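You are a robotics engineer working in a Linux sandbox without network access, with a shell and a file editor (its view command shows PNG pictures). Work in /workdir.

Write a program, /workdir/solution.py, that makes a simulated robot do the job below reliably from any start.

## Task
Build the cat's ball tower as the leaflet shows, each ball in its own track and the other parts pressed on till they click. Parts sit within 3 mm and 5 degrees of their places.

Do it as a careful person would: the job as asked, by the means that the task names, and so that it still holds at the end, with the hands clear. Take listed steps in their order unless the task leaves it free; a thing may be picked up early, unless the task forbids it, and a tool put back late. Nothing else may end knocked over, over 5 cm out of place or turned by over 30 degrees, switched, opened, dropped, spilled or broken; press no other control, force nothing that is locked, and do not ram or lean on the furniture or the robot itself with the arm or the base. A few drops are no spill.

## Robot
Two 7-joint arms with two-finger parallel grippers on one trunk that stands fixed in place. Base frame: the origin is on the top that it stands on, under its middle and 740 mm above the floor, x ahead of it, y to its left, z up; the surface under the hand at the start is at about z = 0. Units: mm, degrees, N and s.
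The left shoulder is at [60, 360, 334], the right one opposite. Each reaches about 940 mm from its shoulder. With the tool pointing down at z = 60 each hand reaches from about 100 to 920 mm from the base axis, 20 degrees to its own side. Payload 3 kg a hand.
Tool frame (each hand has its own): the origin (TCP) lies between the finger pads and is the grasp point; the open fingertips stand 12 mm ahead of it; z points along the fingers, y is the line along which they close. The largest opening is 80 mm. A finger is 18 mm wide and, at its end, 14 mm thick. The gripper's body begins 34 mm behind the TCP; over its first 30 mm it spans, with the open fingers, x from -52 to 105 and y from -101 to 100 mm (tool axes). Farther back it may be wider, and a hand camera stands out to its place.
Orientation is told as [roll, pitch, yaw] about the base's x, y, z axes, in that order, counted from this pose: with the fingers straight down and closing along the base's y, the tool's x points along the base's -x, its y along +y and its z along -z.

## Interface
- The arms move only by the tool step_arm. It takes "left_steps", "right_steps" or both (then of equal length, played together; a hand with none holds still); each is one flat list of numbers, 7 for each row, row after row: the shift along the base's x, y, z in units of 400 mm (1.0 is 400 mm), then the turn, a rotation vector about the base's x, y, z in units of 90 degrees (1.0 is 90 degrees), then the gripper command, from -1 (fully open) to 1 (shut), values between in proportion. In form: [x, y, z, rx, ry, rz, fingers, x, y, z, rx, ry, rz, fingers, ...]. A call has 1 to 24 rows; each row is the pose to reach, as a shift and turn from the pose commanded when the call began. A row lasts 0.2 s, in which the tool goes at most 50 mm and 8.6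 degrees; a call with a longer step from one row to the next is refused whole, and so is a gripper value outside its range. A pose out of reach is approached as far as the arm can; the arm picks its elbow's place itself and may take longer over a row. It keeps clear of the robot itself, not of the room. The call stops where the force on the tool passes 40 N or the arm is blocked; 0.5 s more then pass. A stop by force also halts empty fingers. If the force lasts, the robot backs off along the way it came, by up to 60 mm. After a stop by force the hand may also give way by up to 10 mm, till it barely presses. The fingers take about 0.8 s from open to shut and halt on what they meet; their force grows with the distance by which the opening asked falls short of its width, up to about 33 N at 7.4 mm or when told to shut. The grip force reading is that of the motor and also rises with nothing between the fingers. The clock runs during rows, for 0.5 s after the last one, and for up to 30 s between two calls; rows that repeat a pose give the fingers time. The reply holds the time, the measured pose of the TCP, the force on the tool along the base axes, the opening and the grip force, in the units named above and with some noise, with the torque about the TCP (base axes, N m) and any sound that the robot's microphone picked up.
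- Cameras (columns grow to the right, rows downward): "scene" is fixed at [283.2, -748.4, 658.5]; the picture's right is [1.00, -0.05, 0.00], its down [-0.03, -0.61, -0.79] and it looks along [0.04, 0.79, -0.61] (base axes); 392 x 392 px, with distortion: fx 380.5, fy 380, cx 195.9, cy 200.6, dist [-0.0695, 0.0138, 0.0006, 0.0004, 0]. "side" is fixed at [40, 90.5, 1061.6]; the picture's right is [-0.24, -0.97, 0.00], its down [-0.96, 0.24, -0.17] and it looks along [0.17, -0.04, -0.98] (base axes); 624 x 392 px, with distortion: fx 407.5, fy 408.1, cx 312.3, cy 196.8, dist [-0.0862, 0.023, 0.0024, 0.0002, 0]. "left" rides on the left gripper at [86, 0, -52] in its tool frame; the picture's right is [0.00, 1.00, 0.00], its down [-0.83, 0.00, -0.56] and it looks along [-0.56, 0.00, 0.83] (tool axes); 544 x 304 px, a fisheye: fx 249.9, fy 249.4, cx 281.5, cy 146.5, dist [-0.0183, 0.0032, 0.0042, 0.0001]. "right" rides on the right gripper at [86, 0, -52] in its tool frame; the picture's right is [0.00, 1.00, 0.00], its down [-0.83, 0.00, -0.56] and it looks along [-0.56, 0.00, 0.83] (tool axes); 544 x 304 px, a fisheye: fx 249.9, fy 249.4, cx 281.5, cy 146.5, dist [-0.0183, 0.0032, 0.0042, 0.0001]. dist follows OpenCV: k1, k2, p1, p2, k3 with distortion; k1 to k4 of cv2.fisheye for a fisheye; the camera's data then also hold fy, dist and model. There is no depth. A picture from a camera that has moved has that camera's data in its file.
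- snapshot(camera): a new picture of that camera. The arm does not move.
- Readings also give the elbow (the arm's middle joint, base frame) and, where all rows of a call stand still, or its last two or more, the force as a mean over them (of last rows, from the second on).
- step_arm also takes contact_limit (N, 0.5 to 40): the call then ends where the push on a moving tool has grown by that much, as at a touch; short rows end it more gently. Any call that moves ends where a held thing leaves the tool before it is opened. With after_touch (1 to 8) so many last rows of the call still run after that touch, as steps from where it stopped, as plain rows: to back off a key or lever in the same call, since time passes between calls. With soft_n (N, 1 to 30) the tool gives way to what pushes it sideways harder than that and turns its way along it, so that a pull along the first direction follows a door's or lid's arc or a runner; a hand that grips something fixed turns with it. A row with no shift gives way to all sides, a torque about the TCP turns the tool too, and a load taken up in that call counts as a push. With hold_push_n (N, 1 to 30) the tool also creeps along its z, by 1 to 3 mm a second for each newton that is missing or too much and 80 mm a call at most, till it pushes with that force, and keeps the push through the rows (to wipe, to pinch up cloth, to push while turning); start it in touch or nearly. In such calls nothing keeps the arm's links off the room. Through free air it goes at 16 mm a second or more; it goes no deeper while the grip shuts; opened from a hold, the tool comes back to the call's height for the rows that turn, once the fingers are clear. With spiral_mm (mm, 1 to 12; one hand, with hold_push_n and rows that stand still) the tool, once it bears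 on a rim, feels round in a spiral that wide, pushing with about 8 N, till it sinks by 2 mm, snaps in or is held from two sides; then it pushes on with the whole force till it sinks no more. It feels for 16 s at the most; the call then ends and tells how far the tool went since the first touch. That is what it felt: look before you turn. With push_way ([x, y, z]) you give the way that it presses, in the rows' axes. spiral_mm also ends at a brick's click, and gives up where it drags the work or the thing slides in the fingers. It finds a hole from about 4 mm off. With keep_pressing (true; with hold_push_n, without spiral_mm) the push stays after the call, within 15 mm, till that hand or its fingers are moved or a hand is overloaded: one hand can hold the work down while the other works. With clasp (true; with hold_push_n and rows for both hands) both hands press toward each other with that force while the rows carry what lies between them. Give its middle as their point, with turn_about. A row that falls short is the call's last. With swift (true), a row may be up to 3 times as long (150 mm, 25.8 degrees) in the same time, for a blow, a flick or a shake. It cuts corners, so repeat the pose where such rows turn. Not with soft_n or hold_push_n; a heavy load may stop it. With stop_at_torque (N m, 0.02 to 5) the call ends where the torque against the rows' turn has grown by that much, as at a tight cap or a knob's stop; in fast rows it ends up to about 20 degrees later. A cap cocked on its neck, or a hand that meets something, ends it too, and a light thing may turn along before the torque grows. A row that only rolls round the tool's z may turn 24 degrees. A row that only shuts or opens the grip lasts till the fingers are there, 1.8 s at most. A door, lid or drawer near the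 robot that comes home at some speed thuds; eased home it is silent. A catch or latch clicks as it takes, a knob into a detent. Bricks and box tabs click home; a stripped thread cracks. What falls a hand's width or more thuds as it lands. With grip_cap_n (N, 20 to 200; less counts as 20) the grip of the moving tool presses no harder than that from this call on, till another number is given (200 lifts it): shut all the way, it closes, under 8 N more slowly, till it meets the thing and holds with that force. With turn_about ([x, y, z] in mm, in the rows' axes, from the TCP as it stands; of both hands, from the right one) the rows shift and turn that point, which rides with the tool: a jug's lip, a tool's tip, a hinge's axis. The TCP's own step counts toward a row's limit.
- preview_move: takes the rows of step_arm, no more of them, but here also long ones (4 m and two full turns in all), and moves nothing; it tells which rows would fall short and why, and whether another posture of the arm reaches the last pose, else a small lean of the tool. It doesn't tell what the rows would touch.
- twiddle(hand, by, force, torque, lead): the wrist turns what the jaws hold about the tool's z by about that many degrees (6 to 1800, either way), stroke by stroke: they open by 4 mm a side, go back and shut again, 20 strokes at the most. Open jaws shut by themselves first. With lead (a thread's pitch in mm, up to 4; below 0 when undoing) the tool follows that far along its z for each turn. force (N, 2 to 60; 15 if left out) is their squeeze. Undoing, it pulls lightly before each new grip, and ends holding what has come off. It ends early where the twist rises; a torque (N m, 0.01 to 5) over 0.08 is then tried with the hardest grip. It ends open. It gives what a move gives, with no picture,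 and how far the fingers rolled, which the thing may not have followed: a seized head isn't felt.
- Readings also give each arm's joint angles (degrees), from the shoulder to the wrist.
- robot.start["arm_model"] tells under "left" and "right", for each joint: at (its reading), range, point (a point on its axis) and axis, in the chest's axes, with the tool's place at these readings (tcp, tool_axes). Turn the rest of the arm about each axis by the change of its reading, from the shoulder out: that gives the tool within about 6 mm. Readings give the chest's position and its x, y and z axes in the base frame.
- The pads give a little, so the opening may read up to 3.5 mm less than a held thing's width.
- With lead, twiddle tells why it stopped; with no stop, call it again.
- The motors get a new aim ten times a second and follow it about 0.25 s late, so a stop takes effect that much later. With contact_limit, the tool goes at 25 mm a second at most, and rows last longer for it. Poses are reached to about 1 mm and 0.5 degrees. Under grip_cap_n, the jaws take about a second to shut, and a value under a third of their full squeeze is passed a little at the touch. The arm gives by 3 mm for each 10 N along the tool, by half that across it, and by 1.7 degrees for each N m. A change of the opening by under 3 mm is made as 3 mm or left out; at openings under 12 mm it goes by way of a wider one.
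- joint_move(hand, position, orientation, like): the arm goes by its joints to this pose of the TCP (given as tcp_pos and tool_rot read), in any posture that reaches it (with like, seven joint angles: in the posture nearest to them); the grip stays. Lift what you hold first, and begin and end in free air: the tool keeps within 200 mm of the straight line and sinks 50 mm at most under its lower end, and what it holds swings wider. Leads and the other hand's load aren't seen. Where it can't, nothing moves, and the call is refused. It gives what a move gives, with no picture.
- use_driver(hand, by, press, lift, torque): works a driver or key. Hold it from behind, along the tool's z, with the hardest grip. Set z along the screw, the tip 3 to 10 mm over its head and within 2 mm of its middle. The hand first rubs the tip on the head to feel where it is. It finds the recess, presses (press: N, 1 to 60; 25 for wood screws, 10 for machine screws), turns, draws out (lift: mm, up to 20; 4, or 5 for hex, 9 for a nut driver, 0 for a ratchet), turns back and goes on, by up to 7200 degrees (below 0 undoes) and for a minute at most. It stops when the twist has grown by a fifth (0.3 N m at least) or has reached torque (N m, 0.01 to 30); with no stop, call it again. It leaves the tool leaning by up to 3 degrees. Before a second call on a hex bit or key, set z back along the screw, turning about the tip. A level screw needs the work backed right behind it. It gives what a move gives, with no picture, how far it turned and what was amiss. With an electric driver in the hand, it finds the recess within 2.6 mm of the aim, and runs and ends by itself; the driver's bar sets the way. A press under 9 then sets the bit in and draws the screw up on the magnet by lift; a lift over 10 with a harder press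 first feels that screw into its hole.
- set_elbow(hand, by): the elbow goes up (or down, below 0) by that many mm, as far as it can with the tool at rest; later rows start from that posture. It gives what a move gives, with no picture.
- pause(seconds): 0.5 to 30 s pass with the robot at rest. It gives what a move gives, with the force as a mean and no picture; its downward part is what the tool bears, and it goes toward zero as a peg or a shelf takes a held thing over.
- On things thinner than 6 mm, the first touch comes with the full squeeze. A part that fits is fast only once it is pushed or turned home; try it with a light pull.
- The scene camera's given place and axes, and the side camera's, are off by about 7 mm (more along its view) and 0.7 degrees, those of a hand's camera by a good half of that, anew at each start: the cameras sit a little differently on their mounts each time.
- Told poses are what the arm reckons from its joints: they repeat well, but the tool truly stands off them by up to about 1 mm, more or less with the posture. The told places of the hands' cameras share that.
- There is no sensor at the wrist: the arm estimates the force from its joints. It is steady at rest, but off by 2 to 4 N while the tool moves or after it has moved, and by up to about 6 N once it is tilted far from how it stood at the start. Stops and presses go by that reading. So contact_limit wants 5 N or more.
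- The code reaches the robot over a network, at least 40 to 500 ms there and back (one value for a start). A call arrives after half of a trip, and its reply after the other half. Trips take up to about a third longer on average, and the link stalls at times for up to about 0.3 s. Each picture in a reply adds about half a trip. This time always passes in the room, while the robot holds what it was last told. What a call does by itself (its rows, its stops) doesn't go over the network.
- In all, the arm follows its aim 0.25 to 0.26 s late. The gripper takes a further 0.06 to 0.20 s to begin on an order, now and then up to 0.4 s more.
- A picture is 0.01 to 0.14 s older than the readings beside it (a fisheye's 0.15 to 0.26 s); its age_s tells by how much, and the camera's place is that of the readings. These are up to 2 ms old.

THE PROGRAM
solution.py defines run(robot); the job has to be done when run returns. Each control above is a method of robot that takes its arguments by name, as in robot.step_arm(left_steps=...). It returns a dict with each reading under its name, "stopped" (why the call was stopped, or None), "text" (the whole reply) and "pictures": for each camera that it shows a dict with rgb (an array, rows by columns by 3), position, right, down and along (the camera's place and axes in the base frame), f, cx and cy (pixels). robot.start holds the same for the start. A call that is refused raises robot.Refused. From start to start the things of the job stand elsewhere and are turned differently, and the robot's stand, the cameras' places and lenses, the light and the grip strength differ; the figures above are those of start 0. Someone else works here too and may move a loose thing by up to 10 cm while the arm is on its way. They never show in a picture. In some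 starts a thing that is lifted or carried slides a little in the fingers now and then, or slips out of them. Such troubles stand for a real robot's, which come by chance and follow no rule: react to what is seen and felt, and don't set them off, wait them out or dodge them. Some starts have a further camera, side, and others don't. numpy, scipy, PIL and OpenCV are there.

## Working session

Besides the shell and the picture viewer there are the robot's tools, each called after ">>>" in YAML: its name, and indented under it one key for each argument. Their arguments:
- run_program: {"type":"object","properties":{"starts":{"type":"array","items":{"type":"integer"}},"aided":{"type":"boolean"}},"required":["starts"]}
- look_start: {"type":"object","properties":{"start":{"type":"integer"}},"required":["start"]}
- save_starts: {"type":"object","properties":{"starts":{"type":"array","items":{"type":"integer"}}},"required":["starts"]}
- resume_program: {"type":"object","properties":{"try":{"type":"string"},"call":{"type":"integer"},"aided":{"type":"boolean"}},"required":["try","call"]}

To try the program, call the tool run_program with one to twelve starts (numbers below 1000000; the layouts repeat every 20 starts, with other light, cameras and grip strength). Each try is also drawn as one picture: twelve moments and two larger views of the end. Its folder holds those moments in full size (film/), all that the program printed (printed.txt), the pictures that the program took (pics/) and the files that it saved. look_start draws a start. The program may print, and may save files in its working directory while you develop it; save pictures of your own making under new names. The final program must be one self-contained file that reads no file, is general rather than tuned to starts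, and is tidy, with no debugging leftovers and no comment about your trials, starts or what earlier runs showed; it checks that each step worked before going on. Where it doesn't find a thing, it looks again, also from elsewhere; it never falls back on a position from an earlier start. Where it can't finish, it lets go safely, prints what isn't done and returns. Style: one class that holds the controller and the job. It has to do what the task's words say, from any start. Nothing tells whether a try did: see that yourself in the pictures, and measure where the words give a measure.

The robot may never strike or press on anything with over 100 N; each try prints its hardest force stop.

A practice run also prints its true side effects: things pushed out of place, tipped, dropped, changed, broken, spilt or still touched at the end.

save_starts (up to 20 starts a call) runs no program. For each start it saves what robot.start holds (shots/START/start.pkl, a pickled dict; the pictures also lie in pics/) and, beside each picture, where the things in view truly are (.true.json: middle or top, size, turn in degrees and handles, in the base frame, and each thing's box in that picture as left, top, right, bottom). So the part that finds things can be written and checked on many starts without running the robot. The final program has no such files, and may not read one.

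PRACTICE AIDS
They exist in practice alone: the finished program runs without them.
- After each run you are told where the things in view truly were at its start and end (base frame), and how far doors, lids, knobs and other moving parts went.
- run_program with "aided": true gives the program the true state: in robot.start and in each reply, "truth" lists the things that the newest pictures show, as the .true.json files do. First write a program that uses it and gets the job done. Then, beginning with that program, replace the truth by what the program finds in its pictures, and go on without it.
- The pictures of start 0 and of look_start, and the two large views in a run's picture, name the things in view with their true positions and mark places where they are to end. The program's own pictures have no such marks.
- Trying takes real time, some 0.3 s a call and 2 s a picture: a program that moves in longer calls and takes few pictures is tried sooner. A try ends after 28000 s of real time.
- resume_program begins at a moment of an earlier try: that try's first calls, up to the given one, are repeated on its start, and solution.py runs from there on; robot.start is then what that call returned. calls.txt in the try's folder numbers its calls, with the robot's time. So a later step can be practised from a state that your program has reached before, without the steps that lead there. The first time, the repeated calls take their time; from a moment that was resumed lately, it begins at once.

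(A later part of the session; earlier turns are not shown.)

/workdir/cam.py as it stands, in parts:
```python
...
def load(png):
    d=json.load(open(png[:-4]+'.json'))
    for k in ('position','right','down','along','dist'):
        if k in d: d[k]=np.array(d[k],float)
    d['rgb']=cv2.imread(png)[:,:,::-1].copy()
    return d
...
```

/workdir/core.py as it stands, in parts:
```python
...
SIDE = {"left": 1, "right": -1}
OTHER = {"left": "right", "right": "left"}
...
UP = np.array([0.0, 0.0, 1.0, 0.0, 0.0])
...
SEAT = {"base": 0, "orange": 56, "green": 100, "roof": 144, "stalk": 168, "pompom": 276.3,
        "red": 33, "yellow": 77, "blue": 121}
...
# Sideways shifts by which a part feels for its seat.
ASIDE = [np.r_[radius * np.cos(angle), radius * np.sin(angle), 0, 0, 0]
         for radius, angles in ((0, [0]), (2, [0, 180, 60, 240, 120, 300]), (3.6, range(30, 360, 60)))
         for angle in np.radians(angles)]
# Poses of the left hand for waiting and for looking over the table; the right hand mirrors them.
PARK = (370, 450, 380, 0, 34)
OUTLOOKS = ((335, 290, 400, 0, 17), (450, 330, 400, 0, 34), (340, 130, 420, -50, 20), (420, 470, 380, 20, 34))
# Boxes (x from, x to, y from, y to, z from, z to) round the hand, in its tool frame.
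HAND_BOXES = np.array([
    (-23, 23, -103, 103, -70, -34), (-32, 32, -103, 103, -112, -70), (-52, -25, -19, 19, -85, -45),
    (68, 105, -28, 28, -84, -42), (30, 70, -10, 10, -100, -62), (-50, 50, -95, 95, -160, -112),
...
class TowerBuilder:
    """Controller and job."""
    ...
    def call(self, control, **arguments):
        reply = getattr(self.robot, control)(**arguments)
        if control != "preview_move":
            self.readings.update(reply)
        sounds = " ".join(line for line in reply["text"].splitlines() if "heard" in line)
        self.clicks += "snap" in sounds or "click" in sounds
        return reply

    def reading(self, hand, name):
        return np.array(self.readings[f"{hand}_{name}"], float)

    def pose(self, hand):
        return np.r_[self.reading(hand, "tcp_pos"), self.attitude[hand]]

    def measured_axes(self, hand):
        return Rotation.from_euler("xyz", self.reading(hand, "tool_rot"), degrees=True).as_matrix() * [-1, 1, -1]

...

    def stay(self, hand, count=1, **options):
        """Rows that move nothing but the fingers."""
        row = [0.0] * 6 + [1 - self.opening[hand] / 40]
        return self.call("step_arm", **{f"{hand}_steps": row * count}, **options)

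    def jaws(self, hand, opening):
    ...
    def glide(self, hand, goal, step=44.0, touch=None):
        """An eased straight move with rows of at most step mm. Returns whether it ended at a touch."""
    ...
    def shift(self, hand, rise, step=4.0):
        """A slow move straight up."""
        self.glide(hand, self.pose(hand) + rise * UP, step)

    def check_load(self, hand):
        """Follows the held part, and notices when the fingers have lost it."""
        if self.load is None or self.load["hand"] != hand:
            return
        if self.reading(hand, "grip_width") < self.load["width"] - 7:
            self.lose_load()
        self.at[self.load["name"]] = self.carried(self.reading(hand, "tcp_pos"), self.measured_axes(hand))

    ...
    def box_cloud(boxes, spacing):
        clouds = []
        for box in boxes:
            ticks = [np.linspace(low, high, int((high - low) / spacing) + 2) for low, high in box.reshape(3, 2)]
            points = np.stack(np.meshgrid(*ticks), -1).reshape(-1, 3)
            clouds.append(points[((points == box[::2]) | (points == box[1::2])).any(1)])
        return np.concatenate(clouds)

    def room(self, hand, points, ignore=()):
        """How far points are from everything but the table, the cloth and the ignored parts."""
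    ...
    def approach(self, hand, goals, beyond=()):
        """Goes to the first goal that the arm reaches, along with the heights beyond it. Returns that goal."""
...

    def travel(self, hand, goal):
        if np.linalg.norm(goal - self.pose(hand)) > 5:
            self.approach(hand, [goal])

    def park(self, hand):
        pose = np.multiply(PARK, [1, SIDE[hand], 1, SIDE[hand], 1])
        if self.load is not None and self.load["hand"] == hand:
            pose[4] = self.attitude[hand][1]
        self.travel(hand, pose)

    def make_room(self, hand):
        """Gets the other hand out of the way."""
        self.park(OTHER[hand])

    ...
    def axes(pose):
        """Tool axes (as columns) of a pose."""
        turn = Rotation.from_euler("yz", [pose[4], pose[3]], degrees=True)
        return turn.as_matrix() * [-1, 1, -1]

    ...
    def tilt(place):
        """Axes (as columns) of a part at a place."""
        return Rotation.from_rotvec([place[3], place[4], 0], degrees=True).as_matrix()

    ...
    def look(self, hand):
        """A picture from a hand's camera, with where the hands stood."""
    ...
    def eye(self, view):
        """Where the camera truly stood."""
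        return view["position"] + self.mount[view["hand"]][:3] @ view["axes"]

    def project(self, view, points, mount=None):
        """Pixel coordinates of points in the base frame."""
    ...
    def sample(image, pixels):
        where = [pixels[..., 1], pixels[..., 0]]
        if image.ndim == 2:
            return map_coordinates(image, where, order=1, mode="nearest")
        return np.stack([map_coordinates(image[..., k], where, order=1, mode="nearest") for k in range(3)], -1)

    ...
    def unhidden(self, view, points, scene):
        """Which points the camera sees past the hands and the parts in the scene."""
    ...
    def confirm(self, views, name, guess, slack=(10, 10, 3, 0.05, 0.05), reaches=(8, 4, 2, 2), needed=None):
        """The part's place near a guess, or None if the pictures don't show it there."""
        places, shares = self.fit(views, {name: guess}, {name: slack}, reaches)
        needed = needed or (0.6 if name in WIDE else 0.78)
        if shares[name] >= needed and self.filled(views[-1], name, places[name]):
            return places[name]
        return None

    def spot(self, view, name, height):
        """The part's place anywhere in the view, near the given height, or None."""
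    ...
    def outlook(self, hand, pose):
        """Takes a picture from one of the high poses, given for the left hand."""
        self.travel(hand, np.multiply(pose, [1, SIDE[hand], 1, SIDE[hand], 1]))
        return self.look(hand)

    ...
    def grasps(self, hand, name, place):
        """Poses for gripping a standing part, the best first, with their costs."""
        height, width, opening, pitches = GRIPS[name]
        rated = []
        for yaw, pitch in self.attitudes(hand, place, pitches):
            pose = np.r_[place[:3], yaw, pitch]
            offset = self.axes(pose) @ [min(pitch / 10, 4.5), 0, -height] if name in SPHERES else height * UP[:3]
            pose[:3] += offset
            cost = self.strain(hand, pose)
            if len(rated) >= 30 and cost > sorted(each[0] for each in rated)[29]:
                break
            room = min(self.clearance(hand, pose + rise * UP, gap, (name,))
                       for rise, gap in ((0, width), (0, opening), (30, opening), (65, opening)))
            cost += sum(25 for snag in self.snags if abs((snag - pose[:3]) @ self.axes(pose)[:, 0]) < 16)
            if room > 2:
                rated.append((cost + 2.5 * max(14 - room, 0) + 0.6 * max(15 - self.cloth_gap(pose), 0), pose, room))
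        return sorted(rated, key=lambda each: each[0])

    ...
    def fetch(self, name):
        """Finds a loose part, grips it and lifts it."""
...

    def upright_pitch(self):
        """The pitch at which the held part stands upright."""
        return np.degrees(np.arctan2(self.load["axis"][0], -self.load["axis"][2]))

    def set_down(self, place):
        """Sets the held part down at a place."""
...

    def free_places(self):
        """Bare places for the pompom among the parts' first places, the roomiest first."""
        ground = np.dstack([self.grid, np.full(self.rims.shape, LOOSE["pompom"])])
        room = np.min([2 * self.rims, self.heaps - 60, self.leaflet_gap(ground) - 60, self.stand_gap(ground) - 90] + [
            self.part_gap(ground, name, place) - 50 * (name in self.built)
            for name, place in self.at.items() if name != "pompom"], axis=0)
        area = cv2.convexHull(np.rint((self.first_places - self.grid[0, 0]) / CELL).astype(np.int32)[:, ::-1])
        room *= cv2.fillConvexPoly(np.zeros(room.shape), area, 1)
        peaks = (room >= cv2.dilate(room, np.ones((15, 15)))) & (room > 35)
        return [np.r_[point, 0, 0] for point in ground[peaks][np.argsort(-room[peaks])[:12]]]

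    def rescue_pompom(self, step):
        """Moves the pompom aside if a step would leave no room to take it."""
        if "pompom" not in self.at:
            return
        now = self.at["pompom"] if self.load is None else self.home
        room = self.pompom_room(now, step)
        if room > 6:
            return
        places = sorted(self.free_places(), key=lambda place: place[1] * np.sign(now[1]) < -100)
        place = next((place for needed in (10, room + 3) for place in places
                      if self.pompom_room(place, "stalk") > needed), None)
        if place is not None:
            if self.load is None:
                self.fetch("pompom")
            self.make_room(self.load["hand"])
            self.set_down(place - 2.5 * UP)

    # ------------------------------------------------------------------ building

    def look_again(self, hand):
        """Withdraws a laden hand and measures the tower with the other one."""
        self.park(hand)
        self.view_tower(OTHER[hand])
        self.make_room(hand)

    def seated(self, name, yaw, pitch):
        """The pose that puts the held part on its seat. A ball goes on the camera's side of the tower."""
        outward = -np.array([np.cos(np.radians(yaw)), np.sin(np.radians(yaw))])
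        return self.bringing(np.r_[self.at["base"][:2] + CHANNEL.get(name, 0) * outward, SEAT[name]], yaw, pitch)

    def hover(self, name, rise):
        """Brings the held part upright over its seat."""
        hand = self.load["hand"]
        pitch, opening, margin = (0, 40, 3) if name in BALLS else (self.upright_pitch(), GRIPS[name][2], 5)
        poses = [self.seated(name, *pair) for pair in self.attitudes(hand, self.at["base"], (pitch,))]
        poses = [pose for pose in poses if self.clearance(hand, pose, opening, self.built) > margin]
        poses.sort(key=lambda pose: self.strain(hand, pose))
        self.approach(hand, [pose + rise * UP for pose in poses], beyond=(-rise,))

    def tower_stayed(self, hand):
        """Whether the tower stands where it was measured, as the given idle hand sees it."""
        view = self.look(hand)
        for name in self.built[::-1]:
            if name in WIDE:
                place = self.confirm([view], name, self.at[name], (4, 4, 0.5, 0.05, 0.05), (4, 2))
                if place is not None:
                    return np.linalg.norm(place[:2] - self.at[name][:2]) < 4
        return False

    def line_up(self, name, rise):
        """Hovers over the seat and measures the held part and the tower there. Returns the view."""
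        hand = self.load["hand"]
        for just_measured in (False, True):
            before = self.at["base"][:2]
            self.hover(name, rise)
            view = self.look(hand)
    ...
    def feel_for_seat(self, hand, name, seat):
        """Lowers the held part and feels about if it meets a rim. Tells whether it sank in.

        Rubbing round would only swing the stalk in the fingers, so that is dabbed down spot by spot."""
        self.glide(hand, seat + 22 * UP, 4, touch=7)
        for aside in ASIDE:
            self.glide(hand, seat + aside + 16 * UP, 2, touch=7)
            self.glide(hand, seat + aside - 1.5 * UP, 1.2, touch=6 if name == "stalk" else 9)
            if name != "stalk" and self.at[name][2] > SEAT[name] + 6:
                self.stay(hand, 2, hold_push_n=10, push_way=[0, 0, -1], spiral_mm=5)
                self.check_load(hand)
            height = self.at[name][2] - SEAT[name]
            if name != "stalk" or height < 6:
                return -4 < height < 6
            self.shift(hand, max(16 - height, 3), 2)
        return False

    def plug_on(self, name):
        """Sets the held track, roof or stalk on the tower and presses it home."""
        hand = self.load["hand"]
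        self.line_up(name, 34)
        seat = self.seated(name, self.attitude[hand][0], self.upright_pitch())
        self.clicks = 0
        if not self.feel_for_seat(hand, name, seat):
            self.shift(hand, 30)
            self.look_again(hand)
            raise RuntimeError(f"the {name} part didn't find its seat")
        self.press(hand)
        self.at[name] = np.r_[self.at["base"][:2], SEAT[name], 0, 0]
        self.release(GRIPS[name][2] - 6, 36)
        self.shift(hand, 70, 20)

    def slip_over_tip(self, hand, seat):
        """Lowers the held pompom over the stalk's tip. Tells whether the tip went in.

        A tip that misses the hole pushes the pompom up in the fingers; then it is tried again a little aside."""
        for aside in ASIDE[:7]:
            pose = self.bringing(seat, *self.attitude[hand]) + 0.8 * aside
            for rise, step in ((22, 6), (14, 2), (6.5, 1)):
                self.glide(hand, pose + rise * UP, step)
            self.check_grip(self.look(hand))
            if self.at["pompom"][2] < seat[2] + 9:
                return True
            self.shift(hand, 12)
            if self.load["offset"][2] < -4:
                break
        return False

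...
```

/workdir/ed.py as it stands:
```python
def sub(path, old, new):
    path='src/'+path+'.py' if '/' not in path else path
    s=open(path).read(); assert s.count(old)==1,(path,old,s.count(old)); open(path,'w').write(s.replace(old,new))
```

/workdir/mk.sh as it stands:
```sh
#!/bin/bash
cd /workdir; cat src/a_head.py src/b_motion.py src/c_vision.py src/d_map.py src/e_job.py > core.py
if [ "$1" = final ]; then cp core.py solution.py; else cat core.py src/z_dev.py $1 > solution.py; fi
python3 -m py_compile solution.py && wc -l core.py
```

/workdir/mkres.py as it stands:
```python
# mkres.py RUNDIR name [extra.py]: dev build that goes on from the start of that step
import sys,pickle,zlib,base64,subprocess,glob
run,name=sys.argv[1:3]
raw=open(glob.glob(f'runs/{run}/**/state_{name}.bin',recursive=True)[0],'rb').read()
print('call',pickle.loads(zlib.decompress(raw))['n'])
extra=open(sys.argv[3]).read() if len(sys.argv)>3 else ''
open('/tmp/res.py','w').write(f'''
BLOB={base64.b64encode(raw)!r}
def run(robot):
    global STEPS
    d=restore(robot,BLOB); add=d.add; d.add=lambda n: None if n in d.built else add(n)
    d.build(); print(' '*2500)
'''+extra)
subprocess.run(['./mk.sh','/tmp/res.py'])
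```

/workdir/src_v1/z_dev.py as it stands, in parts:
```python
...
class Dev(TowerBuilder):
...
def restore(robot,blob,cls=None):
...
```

View /workdir/v/pres.png

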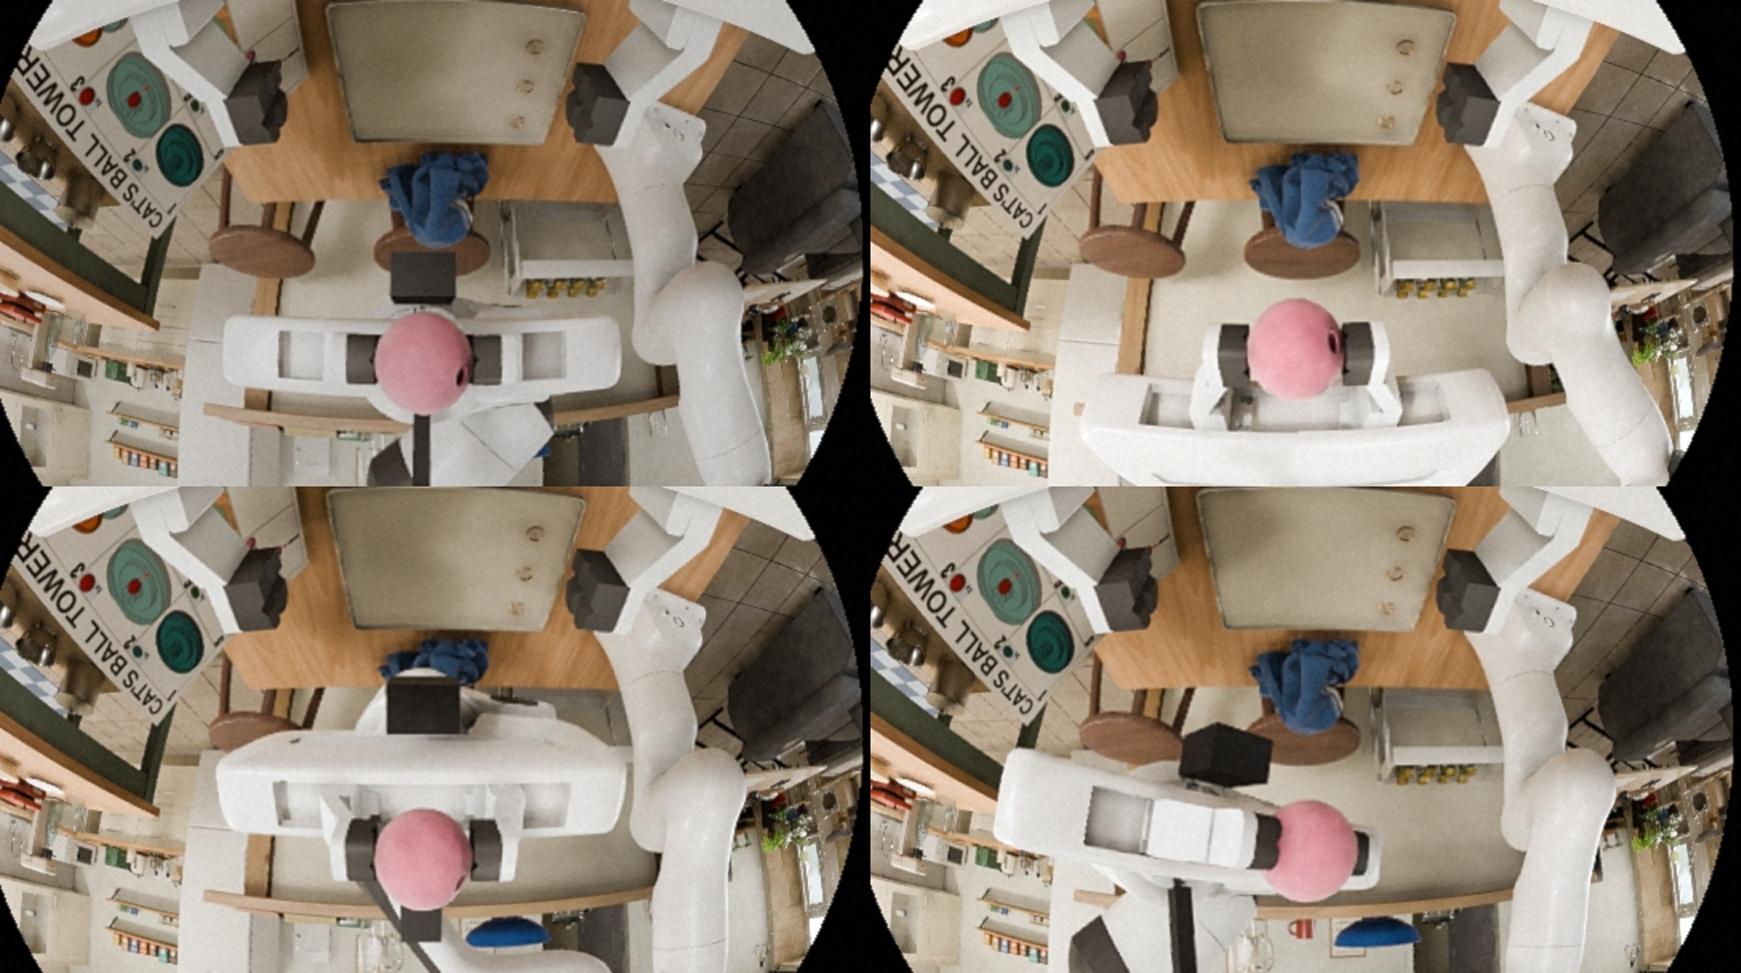

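```bash
cd /workdir && grep -n "add green" -A28 runs/036_start20/printed.txt | cut -c1-220; ls runs | grep -E "^03[0-6]" | tr '\n' ' '; grep -h "touch \[" runs/03[1-6]*/printed.txt | awk '{print}' | cut -c1-110 | head -60
```

```text
58:== [102] t=164.2 add green
59-    [107] fit orange r1 [239.45  25.97  55.49   0.    -0.01] 0.86 err [ 0.45  0.97 -0.51] tilt 0
60-    [111] fit green r1 [ 376.9  -297.86    4.12    0.     -0.01] 0.89 err [-0.1  -0.86  0.12] tilt 0
61-    [113] fit green r2 [ 376.72 -297.63    4.06   -0.01   -0.02] 0.93 err [-0.28 -0.63  0.06] tilt 0
62-  [117] hold green off [-0.7   0.   34.34] axis [ 0.01 -0.   -1.  ] w 43.5 pose [ 376.2 -297.4   38.4    0.     0. ]
63-    [122] fit green r1 [238.94  25.06 134.03   0.28   0.12] 0.75 err [-0.06  0.06  0.03] tilt 0
64-  [122] hold green off [-0.36 -0.21 34.07] axis [ 0.01 -0.   -1.  ] w 44.1 pose [238.7   25.1  168.1   30.     0.32]
65-    [123] fit orange l1 [237.74  26.19  55.96   0.     0.  ] 0.95 err [-1.26  1.19 -0.04] tilt 0
66-   [126] FORCE right [-0.5 -2.  -1.1] [239.2   25.4  143.6   30.     0.34] stopped in row 8 (right hand): the force on the tool changed by as much as was asked; the commanded pose now lies on the row's line, as far al
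67-   [127] t=207.5 step_arm ['the right tool went since the first touch: [-6.6, -11.6, -8.6]', 'heard: snap', 'stopped in row 2 (right hand): the force on the tool passed its limit at 52 N (the readings are from after t
68-   [127] FORCE right [-1.7 -2.4  0.5] [232.8   14.   134.2   30.     0.34] stopped in row 2 (right hand): the force on the tool passed its limit at 52 N (the readings are from after the stop); the commanded pose is no
69-  [127] touch [233.15  13.89 100.13   0.16  -0.06] [232.8   14.   134.2   30.     0.34] [-1.7 -2.4  0.5]
70-  [127] pressed 1 [232.8   14.   134.2   30.     0.34] [-1.7 -2.4  0.5] 44.1
71-    [132] fit green r1 [233.23  14.41  99.13   0.02   0.  ] 0.99 err [ 0.23  0.41 -0.87] tilt 0
72-    [135] fit orange r1 [232.33  13.73  55.95   0.     0.  ] 0.78 err [-0.67 -0.27 -0.05] tilt 0
73-    [135] fit green r1 [232.89  13.71  99.14   0.02  -0.01] 1.00 err [-0.11 -0.29 -0.86] tilt 0
74-== [135] t=216.5 add blue
75-    [143] fit blue l1 [192.77 396.87  20.91   0.     0.  ] 1.00 err [-0.23 -0.13 -1.09] tilt 0
76-    [145] fit blue l2 [192.45 396.45  21.51   0.     0.  ] 1.00 err [-0.55 -0.55 -0.49] tilt 0
77-  [149] hold blue off [-4.27  0.    6.86] axis [ 0.7  -0.   -0.71] w 30.4 pose [193.9 397.5  29.4  30.   45. ]
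78-    [155] fit blue l1 [186.4   40.82 206.22  -0.    -0.  ] 1.00 err [-0.6  -0.18  0.22] tilt 45
79-  [155] hold blue off [-3.42 -0.28  6.67] axis [ 0. -0. -1.] w 30.4 pose [183.6  42.8 212.9 -30.    0. ]
80-    [155] fit green l1 [233.23  14.19 100.01   0.02  -0.01] 0.92 err [0.23 0.19 0.01] tilt 0
81-    [163] fit blue l1 [187.06  40.72 121.42   0.    -0.  ] 0.96 err [-0.94  0.72  0.42] tilt 44
82-  [163] walled roof False 22.6
83-== [163] t=262.6 add roof
84-    [168] fit green r1 [232.32  14.26  99.92   0.01  -0.  ] 1.00 err [ 0.32  0.26 -0.08] tilt 0
85-    [172] fit roof r1 [ 225.94 -213.91    3.82    0.     -0.  ] 1.00 err [-0.06 -0.91 -0.18] tilt 0
86-    [174] fit roof r2 [ 225.88 -213.79    3.65    0.     -0.01] 1.00 err [-0.12 -0.79 -0.35] tilt 0
030_start0 030_start5 030_start8 031_start120 031_start121 031_start122 031_start123 031_start124 031_start125 031_start126 031_start127 031_start128 031_start129 032_start124 033_start124 033_start131 033_start132 034_start124 035_start20 035_start24 035_start30 035_start31 035_start32 035_start33 035_start34 035_start35 035_start36 035_start37 035_start38 035_start39 036_start20 036_start32 036_start36   [71] touch [239.85  24.13  56.64  -0.1   -0.19] [239.9   23.3   90.9  -30.     9.92] [-1.7 -0.3 -0.3]
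  [131] touch [239.53  23.34 101.05  -0.03   0.08] [239.8   23.4  134.5   30.     0.11] [ 1.5 -3.2  1.5]
  [192] touch [238.6   23.63 144.73  -0.17  -0.23] [238.5   23.7  177.8   30.    29.81] [-1.  -4.3  1.3]
  [219] touch [238.32  23.96 169.67   0.02   0.04] [238.7   23.9  260.3   30.    50.48] [ 1.8 -1.   1.2]
  [77] touch [365.53 -32.53  57.52   0.06  -0.09] [365.7  -32.9   90.5  -30.     0.15] [-0.2 -0.5  0.5]
  [134] touch [366.02 -32.6  101.93  -0.2   -0.16] [366.4  -32.1  135.6   30.     0.34] [1.8 0.7 1.5]
  [192] touch [365.63 -32.6  144.76   0.15  -0.07] [365.9  -32.5  177.6   30.    10.13] [-1.1  2.8  0.3]
  [219] touch [366.43 -32.11 169.91   0.08  -0.33] [365.7  -32.3  260.8   30.    20.63] [-1.1  1.4  1.6]
  [91] touch [392.4  -74.34  57.34  -0.02   0.03] [391.6  -75.1   91.1  -30.     0.08] [ 1.5 -0.3  1. ]
  [149] touch [391.36 -75.42 101.23   0.09   0.1 ] [391.9  -75.9  134.8   15.     0.03] [1.  2.7 5.2]
  [206] touch [391.22 -74.64 144.79  -0.15  -0.18] [391.2  -74.7  178.1   15.    19.93] [1.9 1.1 0.7]
  [233] touch [390.84 -75.73 168.76  -0.01   0.44] [391.9  -75.5  259.3   15.    20.77] [1.1 0.9 0.4]
  [66] touch [354.13 -82.84  56.13  -0.     0.07] [354.3  -82.8   90.2  -30.     0.04] [ 0.4 -0.8  1. ]
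  [123] touch [353.14 -82.13 101.76   0.1   -0.07] [353.7  -82.4  136.2   15.     0.19] [0.5 0.2 1.4]
  [181] touch [353.06 -81.81 145.44   0.03  -0.1 ] [353.5  -82.3  178.1   15.    30.51] [-1.2 -0.4  1.3]
  [208] touch [352.97 -82.18 170.    -0.49   0.12] [353.1  -81.9  261.5   15.    20.45] [ 0.4 -0.6  1.3]
  [70] touch [270.19   3.04  56.69  -0.14  -0.24] [271.2    2.4   91.4  -30.    -0.33] [-1.5 -1.1  1.5]
  [126] touch [269.33   3.06 101.62   0.11   0.02] [269.7    3.3  135.7   30.    -0.16] [-0.2  0.6 -1.2]
  [181] touch [267.68   2.04 145.88   0.11  -0.18] [268.3    2.2  179.6   30.    39.81] [-1.3 -2.1  0.9]
  [66] touch [272.63 -29.39  55.53  -0.22   0.35] [272.2  -29.6   90.1  -30.     0.01] [ 0.3 -0.5  0.8]
  [122] touch [271.7  -30.11 101.34   0.09  -0.05] [271.8  -29.9  135.7   30.    -0.01] [ 0.  -1.3  1. ]
  [180] touch [270.36 -28.88 145.3    0.07   0.04] [270.6 -29.  178.4  30.   40.3] [0.7 0.  0.8]
  [206] touch [270.7  -29.11 169.32  -0.28   0.15] [271.3  -28.6  260.2   30.    50.84] [ 0.1 -0.9  0.9]
  [66] touch [269.35 -44.9   57.61   0.14   0.07] [268.6  -45.7   92.5  -30.    -0.33] [-2.1  1.7  1.3]
  [122] touch [268.17 -45.44 102.09  -0.16   0.21] [268.5  -45.   135.8   30.    -0.27] [ 0.9 -2.5  1.4]
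  [181] touch [267.6  -45.67 145.23   0.3    0.17] [267.9  -44.8  177.9   30.    30.11] [ 0.1 -0.5  0.7]
  [208] touch [267.51 -45.54 167.85   0.37   0.21] [266.4  -46.4  260.9   30.    30.11] [ 1.3 -1.3  1.4]
  [66] touch [369.9   10.7   57.02   0.02  -0.06] [370.    10.8   91.3  -30.     0.14] [-0.1 -0.5  3.2]
  [122] touch [370.09   9.95 101.76   0.07  -0.09] [370.4   10.   135.4   30.     0.02] [ 0.6 -0.7  1.3]
  [181] touch [369.14  10.69 147.01   0.11   0.19] [370.2   10.8  180.    30.     9.89] [-0.1  1.4  3.2]
  [208] touch [370.14  11.09 168.71  -0.42  -0.49] [370.7   12.   259.2   30.    20.92] [ 1.7 -2.   6.8]
  [66] touch [393.08  11.65  57.68  -0.14   0.  ] [393.5   11.2   91.7  -30.    -0.33] [-0.8 -0.5  0.8]
  [123] touch [392.63  10.99 102.06  -0.14   0.13] [392.4   10.7  135.9   30.     0.02] [0.4 0.1 2.1]
  [183] touch [392.84  10.84 145.15  -0.34   0.01] [393.1   11.4  177.8   30.     9.92] [0.4 0.3 1.2]
  [210] touch [392.46  10.61 169.75   0.05   0.15] [392.8  10.9 261.3  30.   20.6] [-0.1  0.   2.3]
  [66] touch [326.12  21.12  56.81  -0.09  -0.42] [325.8   20.9   91.9  -30.    -0.49] [-0.3  0.1 -0.1]
  [122] touch [325.87  20.53 101.65   0.01  -0.17] [326.1   20.5  137.    30.     0.15] [ 1.4 -1.9  0.6]
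  [181] touch [325.28  20.86 145.97   0.59  -0.66] [325.3   20.6  178.6   30.    20.06] [ 5.3  1.1 -2.8]
  [208] touch [326.68  20.55 169.42  -0.22  -0.09] [327.4   21.5  260.4   30.    20.86] [ 0.7 -1.4  0.8]
  [276] touch [268.16   2.99 169.78   0.13   0.06] [269.3    3.3  260.9   30.    50.81] [-0.9 -2.   0.5]
  [95] touch [254.63  19.64  57.28   0.34   0.03] [254.4  19.1  91.8 -30.   -0.4] [-1.3  0.9  0.9]
  [152] touch [254.05  20.7  101.58  -0.01  -0.18] [254.4   20.9  135.8   30.     0.25] [-0.2 -1.1 -0.2]
  [227] touch [252.37  19.75 144.8    0.15  -0.1 ] [252.8   19.9  178.7   30.    20.06] [1.3 0.  1.2]
  [270] touch [252.31  20.46 169.23  -0.44  -0.16] [253.1   21.4  259.7   30.    40.41] [0.8 0.1 1.8]
  [69] touch [238.92  24.36  57.99  -0.08  -0.02] [239.5   24.4   91.9  -30.     9.96] [-1.4  1.3  3.7]
  [127] touch [233.15  13.89 100.13   0.16  -0.06] [232.8   14.   134.2   30.     0.34] [-1.7 -2.4  0.5]
  [187] touch [232.22  14.23 144.94   0.03   0.12] [232.6   14.2  178.3   30.    29.71] [-1.7 -2.7  1.4]
  [213] touch [232.7   13.67 169.6    0.12  -0.29] [232.3   13.6  260.5   30.    50.11] [-2.9 -2.8  1.9]
  [69] touch [252.12 -35.22  57.35  -0.09   0.02] [251.   -35.    90.4  -30.    -0.17] [ 2.8 -0.3  2.1]
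  [125] touch [251.21 -35.3  101.52   0.02   0.08] [251.6  -35.1  135.1   30.     0.04] [-1.  -0.7 -0.1]
  [186] touch [251.12 -34.93 144.82   0.07   0.04] [251.  -34.7 177.5  30.   40.2] [-1.1 -0.2  1.5]
  [212] touch [251.41 -35.58 169.25  -0.36  -0.02] [251.1  -34.9  260.7   30.    50.54] [-1.6  1.1  2.7]
  [66] touch [364.22 -29.9   57.29  -0.23  -0.36] [364.9  -30.    91.4  -30.    -0.08] [-0.9  2.3  3.7]
  [159] touch [364.84 -29.23 101.44  -0.05   0.08] [364.6 -29.7 135.9  30.    0. ] [-0.8 -0.9  1.6]
  [217] touch [364.89 -29.25 145.29   0.36  -0.06] [365.5  -29.2  178.2   30.    20.23] [-1.  -0.1  1.9]
  [244] touch [364.82 -29.71 169.89  -0.38  -0.01] [365.8  -28.6  260.4   30.    20.82] [ 0.8 -0.3  2.3]
```

```bash
cd /workdir && cat > exp29.py <<'EOF'
def run(robot):
    d=restore(robot,BLOB); name='green'; d.fetch(name); h=d.load['hand']; o=OTHER[h]; d.make_room(h); d.line_up(name,34)
    seat=d.seated(name,d.attitude[h][0],d.upright_pitch())
    def tower():
        v=d.look(o); p=d.confirm([v],'orange',d.at['orange'],(4,4,.5,.05,.05),(4,2)); return p[:2]
    t0=tower()
    Dev.call=lambda s,c,**a: TowerBuilder.call(s,c,**a)
    Dev.fit=TowerBuilder.fit
    d.glide(h,seat+22*UP,4,touch=7)
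    for touch in (9,18):
        for ax in (0,1):
            for e in (0,-.6,.6,-1.2,1.2,-1.8,1.8,-2.4,2.4,-3,3):
                a=np.zeros(5); a[ax]=e
                d.glide(h,seat+a+16*UP,2,touch=7); f0=d.reading(h,'force')
                st=d.glide(h,seat+a+3*UP,1.2,touch=touch)
                ht=d.at[name][2]-SEAT[name]; f=d.reading(h,'force'); dp=d.pose(h)[:2]-seat[:2]
                d.shift(h,max(16-ht,3),2)
                print('P',touch,ax,e,'stop',st,'h %.1f'%ht,'tcp',dp,'f',f,'f0',f0,'tower',tower()-t0)
    print(' '*2500)
EOF
python3 mkres.py 036_start20 green exp29.py
```

```text
1232 core.py
call 102
```

>>> resume_program:
  try: "036_start20"
  call: 102
  aided: true

```text
start 20: the program ran to its end; ended at 439 s after 199 calls; force stops 0; side effects: cat upper is still touched; picture: runs/038_start20/film.png
truly, at the start (base frame, mm): cat tower base middle [239.0, 24.0, 34.0], turned 101.0 degrees; track ball middle [193.0, 322.0, 22.0], turned -90.0 degrees; track ball middle [193.0, 247.0, 22.0], turned -90.0 degrees; track ball middle [193.0, 397.0, 22.0], turned -90.0 degrees; middle ball track middle [348.0, 332.0, 32.0], turned -90.0 degrees; upper ball track middle [377.0, -297.0, 32.0], turned -88.0 degrees; tower roof middle [226.0, -213.0, 22.0], turned -88.0 degrees; spring stalk middle [215.0, -347.0, 58.0], turned -88.0 degrees; felt pompom middle [409.0, -52.0, 17.0], turned 160.0 degrees; cat tower leaflet middle [586.0, 60.0, 133.0], turned -91.0 degrees; first cat tower tray middle [298.0, 312.0, 6.0], turned -90.0 degrees; blue t-shirt middle [299.0, 555.0, 39.0], its own corners (two of the hem, then the upper outer ends) [[303.0, 478.0, 7.0], [272.0, 561.0, 2.0], [399.0, 575.0, 1.0], [227.0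, 499.0, 3.0]], the middle of its top edge [374.0, 616.0, 7.0], 15% lying open; second cat tower tray middle [308.0, -259.0, 9.0], turned -88.0 degrees
truly, at the end (base frame, mm): cat tower base middle [235.0, 21.0, 34.0], turned 100.0 degrees; track ball middle [181.0, 77.0, 33.0], turned -100.0 degrees; track ball middle [180.0, 56.0, 77.0], turned -113.0 degrees; track ball middle [193.0, 397.0, 22.0], turned -90.0 degrees; middle ball track middle [235.0, 21.0, 84.0], turned -121.0 degrees; upper ball track middle [238.0, 28.0, 146.0], turned -57.0 degrees; tower roof middle [226.0, -213.0, 22.0], turned -88.0 degrees; spring stalk middle [215.0, -347.0, 58.0], turned -88.0 degrees; felt pompom middle [409.0, -52.0, 17.0], turned 160.0 degrees; first cat tower tray middle [298.0, 312.0, 6.0], turned -90.0 degrees; second cat tower tray middle [308.0, -259.0, 9.0], turned -88.0 degrees; cat tower leaflet middle [586.0, 60.0, 133.0], turned -91.0 degrees; blue t-shirt middle [299.0, 555.0, 39.0], its own corners (two of the hem, then the upper outer ends) [[303.0, 478.0, 7.0], [272.0, 561.0, 2.0], [399.0, 575.0, 1.0], [227.0, 499.0, 3.0]], the middle of its top edge [374.0, 616.0, 7.0], 15% lying open
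```

```bash
cd /workdir && grep -E "^P|fit|hold" runs/038_start20/printed.txt | cut -c1-170
```

```text
    [107] fit orange r1 [238.74  26.15  55.43  -0.    -0.01] 0.86 err [-0.26  1.15 -0.57] tilt 0
    [111] fit green r1 [ 376.72 -297.59    4.19    0.     -0.01] 0.86 err [-0.28 -0.59  0.19] tilt 0
    [113] fit green r2 [ 376.6  -297.47    4.07    0.     -0.02] 0.90 err [-0.4  -0.47  0.07] tilt 0
  [117] hold green off [ 0.35 -0.   34.83] axis [-0.01 -0.   -1.  ] w 43.5 pose [ 376.7 -297.9   38.9    0.     0. ]
    [122] fit green r1 [238.93  25.79 134.31   0.25  -0.01] 0.68 err [-0.07 -0.21  0.31] tilt 0
  [122] hold green off [ 0.47 -0.21 34.59] axis [-0.01 -0.   -1.  ] w 44.1 pose [239.    26.   168.9   30.    -0.38]
    [123] fit orange l1 [237.72  26.75  55.95   0.01   0.  ] 0.95 err [-1.28  1.75 -0.05] tilt 0
    [124] fit orange l1 [237.86  26.74  55.97   0.01   0.  ] 0.95 err [-1.14  1.74 -0.03] tilt 0
P 9 0 0 stop True h 9.9 tcp [ 0.75 -0.76] f [ 0.3 -1.4  0. ] f0 [-0.2 -0.3 -0.5] tower [-0.04 -0.29]
P 9 0 -0.6 stop True h 10.2 tcp [-0.15 -0.86] f [ 1.3 -0.7  0.2] f0 [-0.3  0.3 -1.9] tower [-0.1   0.01]
P 9 0 0.6 stop True h 9.5 tcp [ 0.55 -0.76] f [ 1.1  0.  -1.6] f0 [ 0.9  0.4 -2.2] tower [-0.01 -0.1 ]
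P 9 0 -1.2 stop True h 11.0 tcp [-0.35 -0.76] f [-0.4 -0.6 -0.2] f0 [ 0.5  0.8 -1.5] tower [-0.07 -0.08]
P 9 0 1.2 stop False h 3.1 tcp [ 0.85 -0.66] f [-1.6 -4.   1.5] f0 [-1.6 -1.1 -1. ] tower [-0.04  0.04]
P 9 0 -1.8 stop True h 10.3 tcp [-0.65 -0.76] f [ 1.6 -1.4 -1.2] f0 [ 0.5 -1.5 -1.6] tower [0.04 0.1 ]
P 9 0 1.8 stop True h 8.8 tcp [ 1.35 -0.16] f [-1.2 -2.6 -1.3] f0 [-0.8 -1.7 -1.9] tower [-0.03 -0.02]
P 9 0 -2.4 stop True h 12.4 tcp [-1.85  0.94] f [-0.1 -2.3  0.2] f0 [-0.2 -2.3 -1.3] tower [0.01 0.35]
P 9 0 2.4 stop True h 3.5 tcp [ 1.85 -0.46] f [-0.9 -2.8  1.1] f0 [-0.2 -1.6 -1.9] tower [ 0.   -0.02]
P 9 0 -3 stop True h 12.6 tcp [-2.45  0.54] f [ 1.7 -1.  -0.9] f0 [ 1.9 -0.6 -2. ] tower [0.01 0.23]
P 9 0 3 stop True h 8.7 tcp [ 2.45 -0.06] f [-1.1 -1.6 -0.7] f0 [-0.4 -0.7 -1.4] tower [ 0.05 -0.01]
P 9 1 0 stop True h 10.6 tcp [ 0.75 -0.26] f [ 1.5 -1.1 -1.1] f0 [-0.6 -1.6 -2.2] tower [-0.01  0.08]
P 9 1 -0.6 stop False h 4.0 tcp [ 1.45 -0.46] f [ 2.4 -1.5  0.8] f0 [-1.2 -1.1 -2.4] tower [-1.37 -0.21]
P 9 1 0.6 stop True h 9.5 tcp [0.25 0.34] f [-0.4 -3.2 -0.7] f0 [-0.8 -1.5 -2.2] tower [-1.4  -0.17]
P 9 1 -1.2 stop False h 3.7 tcp [ 0.15 -0.76] f [3.6 0.  0.1] f0 [-0.3 -1.3 -2.9] tower [-1.53 -0.49]
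P 9 1 1.2 stop True h 11.6 tcp [0.35 1.54] f [ 1.1 -1.5 -1.9] f0 [ 1.1 -1.  -2.6] tower [-1.61 -0.72]
P 9 1 -1.8 stop False h 3.5 tcp [ 0.35 -1.46] f [ 0.6 -0.3  1.5] f0 [ 0.5 -0.6 -2.2] tower [-1.83 -0.74]
P 9 1 1.8 stop True h 11.8 tcp [0.35 1.74] f [ 0.9 -1.1  0. ] f0 [ 0.5 -0.8 -1.6] tower [-1.82 -0.81]
P 9 1 -2.4 stop False h 3.8 tcp [ 0.15 -1.46] f [-0.6  1.3  0.9] f0 [-0.2  0.9 -1. ] tower [-1.98 -1.32]
P 9 1 2.4 stop True h 12.0 tcp [-0.35  2.64] f [-0.6 -2.   2. ] f0 [-0.2 -2.9 -0.4] tower [-1.79 -1.26]
P 9 1 -3 stop False h 3.5 tcp [-0.25 -2.46] f [-1.   2.4  2.1] f0 [-0.1 -0.4 -0.3] tower [-1.85 -2.18]
P 9 1 3 stop True h 12.0 tcp [0.45 2.84] f [ 1.4 -2.3  0.4] f0 [ 0.3 -1.9 -1.6] tower [-1.73 -2.26]
P 18 0 0 stop True h 11.7 tcp [0.35 0.74] f [ 1.5 -1.6 -1.1] f0 [ 1.9 -1.4 -1.9] tower [-1.79 -2.24]
P 18 0 -0.6 stop True h 11.6 tcp [-0.05  0.44] f [ 0.8 -0.5  0.3] f0 [ 0.3 -1.4 -2.6] tower [-1.82 -2.2 ]
P 18 0 0.6 stop True h 10.8 tcp [ 1.45 -0.56] f [ 1.3  0.3 -1.1] f0 [ 0.4 -0.5 -1.3] tower [-1.81 -2.14]
P 18 0 -1.2 stop True h 11.6 tcp [-0.45 -0.16] f [-0.4 -1.  -0.5] f0 [ 0.2 -0.7 -1.8] tower [-1.79 -2.16]
P 18 0 1.2 stop True h 8.7 tcp [ 1.75 -0.86] f [-0.7 -1.5 -0.4] f0 [-1.2 -1.  -1.7] tower [-1.87 -2.16]
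P 18 0 -1.8 stop True h 12.2 tcp [-1.05  0.14] f [-1.2 -1.3 -2.5] f0 [-1.3 -0.8 -2.4] tower [-1.68 -1.99]
P 18 0 1.8 stop True h 8.4 tcp [ 2.45 -0.46] f [-0.9 -1.2 -1.4] f0 [-1.1 -1.2 -2. ] tower [-1.75 -2.22]
P 18 0 -2.4 stop True h 12.6 tcp [-1.65  1.44] f [-1.2 -0.5  0.2] f0 [-0.2 -1.  -1.7] tower [-1.8  -1.93]
P 18 0 2.4 stop True h 7.5 tcp [ 2.75 -0.26] f [-1.9 -2.   0.9] f0 [-2.1 -0.8 -1. ] tower [-1.94 -2.23]
P 18 0 -3 stop True h 12.6 tcp [-2.15  1.64] f [-1.2 -0.1  0.4] f0 [-0.9 -1.9 -0.7] tower [-1.8  -1.86]
P 18 0 3 stop True h 7.0 tcp [3.55 0.04] f [ 1.  -0.6 -1.9] f0 [-1.6 -0.1 -0.3] tower [-1.88 -2.14]
P 18 1 0 stop True h 12.6 tcp [0.75 0.64] f [ 0.1 -1.  -1.8] f0 [ 0.8 -1.1 -2.4] tower [-1.9  -1.96]
P 18 1 -0.6 stop True h 12.2 tcp [0.85 0.24] f [ 0.8 -1.7 -0.7] f0 [ 0.  -0.7 -2. ] tower [-1.85 -2.15]
P 18 1 0.6 stop True h 12.1 tcp [0.75 1.14] f [ 0.8  0.3 -0.9] f0 [ 0.1 -1.2 -2. ] tower [-1.96 -1.95]
P 18 1 -1.2 stop True h 12.1 tcp [ 1.25 -0.36] f [ 1.  -0.2 -0.5] f0 [ 0.5  0.3 -2.5] tower [-1.95 -1.95]
P 18 1 1.2 stop False h 4.1 tcp [2.45 0.24] f [ 4.9 -2.7  0.3] f0 [-0.2 -0.4 -3.5] tower [-3.34 -1.52]
P 18 1 -1.8 stop False h 4.6 tcp [ 0.75 -0.76] f [2.9 4.6 0.7] f0 [-0.2 -0.4 -4.1] tower [-4.18 -2.94]
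P 18 1 1.8 stop True h 9.4 tcp [0.95 1.24] f [ 0.8 -0.3  0.7] f0 [ 0.2  0.4 -3.2] tower [-4.13 -2.96]
P 18 1 -2.4 stop False h 3.3 tcp [ 0.65 -1.56] f [-2.   0.3  4.2] f0 [ 0.8  1.4 -0.6] tower [-4.19 -3.08]
P 18 1 2.4 stop True h 10.2 tcp [1.05 2.54] f [ 2.7 -0.1  0.5] f0 [-0.4 -1.9 -3. ] tower [-4.2 -3.1]
P 18 1 -3 stop False h 3.7 tcp [ 0.65 -2.26] f [ 0.4  0.3 -0.5] f0 [ 0.   0.8 -1.9] tower [-4.17 -3.69]
P 18 1 3 stop True h 10.7 tcp [0.25 4.14] f [ 0.8 -1.9  0.6] f0 [ 0.4 -2.1 -0.5] tower [-4.19 -3.6 ]
```

```bash
cd /workdir && cat ed.py && python3 - <<'EOF'
from ed import sub
sub('a_head','''ASIDE = [np.r_[radius * np.cos(angle), radius * np.sin(angle), 0, 0, 0]
         for radius, angles in ((0, [0]), (2, [0, 180, 60, 240, 120, 300]), (3.6, range(30, 360, 60)))
         for angle in np.radians(angles)]
# Poses of the left hand for waiting and for looking over the table; the right hand mirrors them.
''','''ASIDE = [np.r_[radius * np.cos(angle), radius * np.sin(angle), 0, 0, 0]
         for radius, count in ((0, 1), (1.5, 6), (2.6, 9), (3.7, 12))
         for angle in np.radians(np.linspace(0, 360, count, endpoint=False) + 20 * radius)]
# Poses of the left hand for waiting, for looking over the table, for showing the pompom and for
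# examining it; the right hand mirrors them.
''')
sub('a_head','''(420, 470, 380, 20, 34))
''','''(420, 470, 380, 20, 34))
SHOWINGS = [(430, 30, 420, 90, pitch) for pitch in (100, 60, 130, 25)]
EXAMINING = (430, 45, 368, 90, 100)
''')
sub('b_motion','''    def travel(self, hand, goal):
        if np.linalg.norm(goal - self.pose(hand)) > 5:
            self.approach(hand, [goal])

    def park(self, hand):
        pose = np.multiply(PARK, [1, SIDE[hand], 1, SIDE[hand], 1])
        if self.load is not None and self.load["hand"] == hand:
            pose[4] = self.attitude[hand][1]
        self.travel(hand, pose)
''','''    def travel(self, hand, pose):
        """Goes to a pose that is given for the left hand."""
        goal = np.multiply(pose, [1, SIDE[hand], 1, SIDE[hand], 1])
        if np.linalg.norm(goal - self.pose(hand)) > 5:
            self.approach(hand, [goal])

    def park(self, hand):
        laden = self.load is not None and self.load["hand"] == hand
        self.travel(hand, np.r_[PARK[:4], self.upright_pitch() if laden else PARK[4]])
''')
sub('d_map','''        """Takes a picture from one of the high poses, given for the left hand."""
        self.travel(hand, np.multiply(pose, [1, SIDE[hand], 1, SIDE[hand], 1]))
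''','''        """Takes a picture from a pose that is given for the left hand."""
        self.travel(hand, pose)
''')
sub('e_job','''    def upright_pitch(self):
        """The pitch at which the held part stands upright."""
        return np.degrees(np.arctan2(self.load["axis"][0], -self.load["axis"][2]))
''','''    def upright_pitch(self, axis=None):
        """The workable pitch that brings the held part, or an axis in the tool's frame, nearest to upright."""
        axis = self.load["axis"] if axis is None else axis
        return np.clip(np.degrees(np.arctan2(axis[0], -axis[2])), -8, 56)

    def lean_left(self, place, pose):
        """How far a part that is gripped from a pose would still lean at that pitch."""
        axis = self.tilt(place)[:, 2] @ self.axes(pose)
        return np.degrees(np.arccos(np.clip(self.axes([0, 0, 0, 0, self.upright_pitch(axis)])[2] @ axis, -1, 1)))
''')
sub('e_job','''            cost += sum(25 for snag''','''            cost += 3 * self.lean_left(place, pose) * (name == "pompom")
            cost += sum(25 for snag''')
sub('e_job','''    def free_places(self):
        """Bare places for the pompom among the parts' first places, the roomiest first."""''','''    def free_places(self, near):
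        """Bare places for the pompom among the parts' first places, the roomiest on the near side first."""''')
sub('e_job','''        return [np.r_[point, 0, 0] for point in ground[peaks][np.argsort(-room[peaks])[:12]]]
''','''        places = [np.r_[point, 0, 0] for point in ground[peaks][np.argsort(-room[peaks])[:12]]]
        return sorted(places, key=lambda place: place[1] * np.sign(near[1]) < -100)
''')
sub('e_job','''        places = sorted(self.free_places(), key=lambda place: place[1] * np.sign(now[1]) < -100)
        place = next((place for needed in (10, room + 3) for place in places
''','''        place = next((place for needed in (10, room + 3) for place in self.free_places(now)
''')
sub('e_job','''            self.set_down(place - 2.5 * UP)

''','''            self.set_down(place - 2.5 * UP)

    def hole_in(self, view):
        """The direction from the pompom's centre to its dark hole, or None if the view doesn't show that."""
        place = self.confirm([view], "pompom", self.at["pompom"], (4, 4, 4, 0.05, 0.05), needed=0.5)
        if place is None:
            return None
        ways = self.box_cloud(np.array([[-1, 1] * 3]), 0.07)
        ways /= np.linalg.norm(ways, axis=1, keepdims=True)
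        sight = self.eye(view) - place[:3]
        ways = ways[ways @ sight > 0.45 * np.linalg.norm(sight)]
        ways = ways[self.unhidden(view, place[:3] + 18 * ways, {})]
        brightness = self.sample(view["rgb"].max(2), self.project(view, place[:3] + 16 * ways))
        dark = ways[brightness < 0.4 * np.median(brightness)]
        way = dark.sum(0)
        return way / np.linalg.norm(way) if len(dark) > 8 and np.linalg.norm(way) > 0.96 * len(dark) else None

    def find_hole(self, hand):
        """Shows the held pompom to both cameras, and notes how its axis lies in the hand."""
        self.travel(hand, SHOWINGS[0])
        way = self.hole_in(self.look(hand))
        for pose in SHOWINGS:
            if way is None:
                self.travel(hand, pose)
                way = self.hole_in(self.outlook(OTHER[hand], EXAMINING))
        # A hole that no view shows is under a finger.
        self.load["axis"] = np.array([0.0, 1.0, 0.0]) if way is None else -way @ self.measured_axes(hand)

    def stand_pompom_up(self):
        """Sets the held pompom down on its hole. One that lay tipped is turned over in several goes."""
        for _ in range(8):
            hand = self.load["hand"]
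            self.find_hole(hand)
            self.make_room(hand)
            self.set_down((self.free_places(self.home) + [self.home])[0] - 2.5 * UP)
            if np.hypot(*self.at["pompom"][3:]) < 15:
                return
            self.fetch("pompom")

''')
sub('e_job','''        """Lowers the held part and feels about if it meets a rim. Tells whether it sank in.

        Rubbing round would only swing the stalk in the fingers, so that is dabbed down spot by spot."""''','''        """Lowers the held part, and dabs it down spot by spot if it meets a rim. Tells whether it sank in."""''')
sub('e_job','''            if name != "stalk" and self.at[name][2] > SEAT[name] + 6:
                self.stay(hand, 2, hold_push_n=10, push_way=[0, 0, -1], spiral_mm=5)
                self.check_load(hand)
            height = self.at[name][2] - SEAT[name]
            if name != "stalk" or height < 6:
                return -4 < height < 6
''','''            height = self.at[name][2] - SEAT[name]
            if height < 6:
                return height > -4
''')
sub('e_job',' + 0.8 * aside',' + aside')
sub('e_job','''            self.shift(hand, 30)
            self.set_down(self.home)
''','''            self.shift(hand, 30)
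            self.stand_pompom_up()
''')
sub('b_motion','''    def stay(self, hand, count=1, **options):
        """Rows that move nothing but the fingers."""
        row = [0.0] * 6 + [1 - self.opening[hand] / 40]
        return self.call("step_arm", **{f"{hand}_steps": row * count}, **options)
''','''    def stay(self, hand, count=1):
        """Rows that move nothing but the fingers."""
        row = [0.0] * 6 + [1 - self.opening[hand] / 40]
        self.call("step_arm", **{f"{hand}_steps": row * count})
''')
EOF
grep -n "self.stay\|self.travel\|upright_pitch" src/*.py | cut -c1-160
cat >> src/z_dev.py <<'EOF'
_hole=TowerBuilder.hole_in
def hole_log(s,v):
    w=_hole(s,v); print(f'  [{s.n}] hole',v['hand'],w,'tilt est',None if w is None else round(float(np.degrees(np.arccos(-w[2]))),1),[t['tilt'] for t in getattr(s,'truth',[]) if 'pompom' in t['name']]); return w
Dev.hole_in=hole_log
_sd=TowerBuilder.set_down
def sd_log(s,p):
    n=s.load['name']; _sd(s,p); print(f'  [{s.n}] set down',n,s.at[n])
Dev.set_down=sd_log
EOF
python3 mkres.py 036_start36 pompom
```

```text
def sub(path, old, new):
    path='src/'+path+'.py' if '/' not in path else path
    s=open(path).read(); assert s.count(old)==1,(path,old,s.count(old)); open(path,'w').write(s.replace(old,new))
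src/b_motion.py:58:        self.stay(hand)
src/b_motion.py:244:        self.travel(hand, np.r_[PARK[:4], self.upright_pitch() if laden else PARK[4]])
src/d_map.py:120:        self.travel(hand, pose)
src/e_job.py:81:            self.stay(hand, 8)
src/e_job.py:121:    def upright_pitch(self, axis=None):
src/e_job.py:129:        return np.degrees(np.arccos(np.clip(self.axes([0, 0, 0, 0, self.upright_pitch(axis)])[2] @ axis, -1, 1)))
src/e_job.py:134:        goals = [self.bringing(place, *pair) for pair in self.attitudes(hand, place, (self.upright_pitch(),))]
src/e_job.py:201:        self.travel(hand, SHOWINGS[0])
src/e_job.py:205:                self.travel(hand, pose)
src/e_job.py:237:        pitch, opening, margin = (0, 40, 3) if name in BALLS else (self.upright_pitch(), GRIPS[name][2], 5)
src/e_job.py:329:        seat = self.seated(name, self.attitude[hand][0], self.upright_pitch())
1274 core.py
call 253
```

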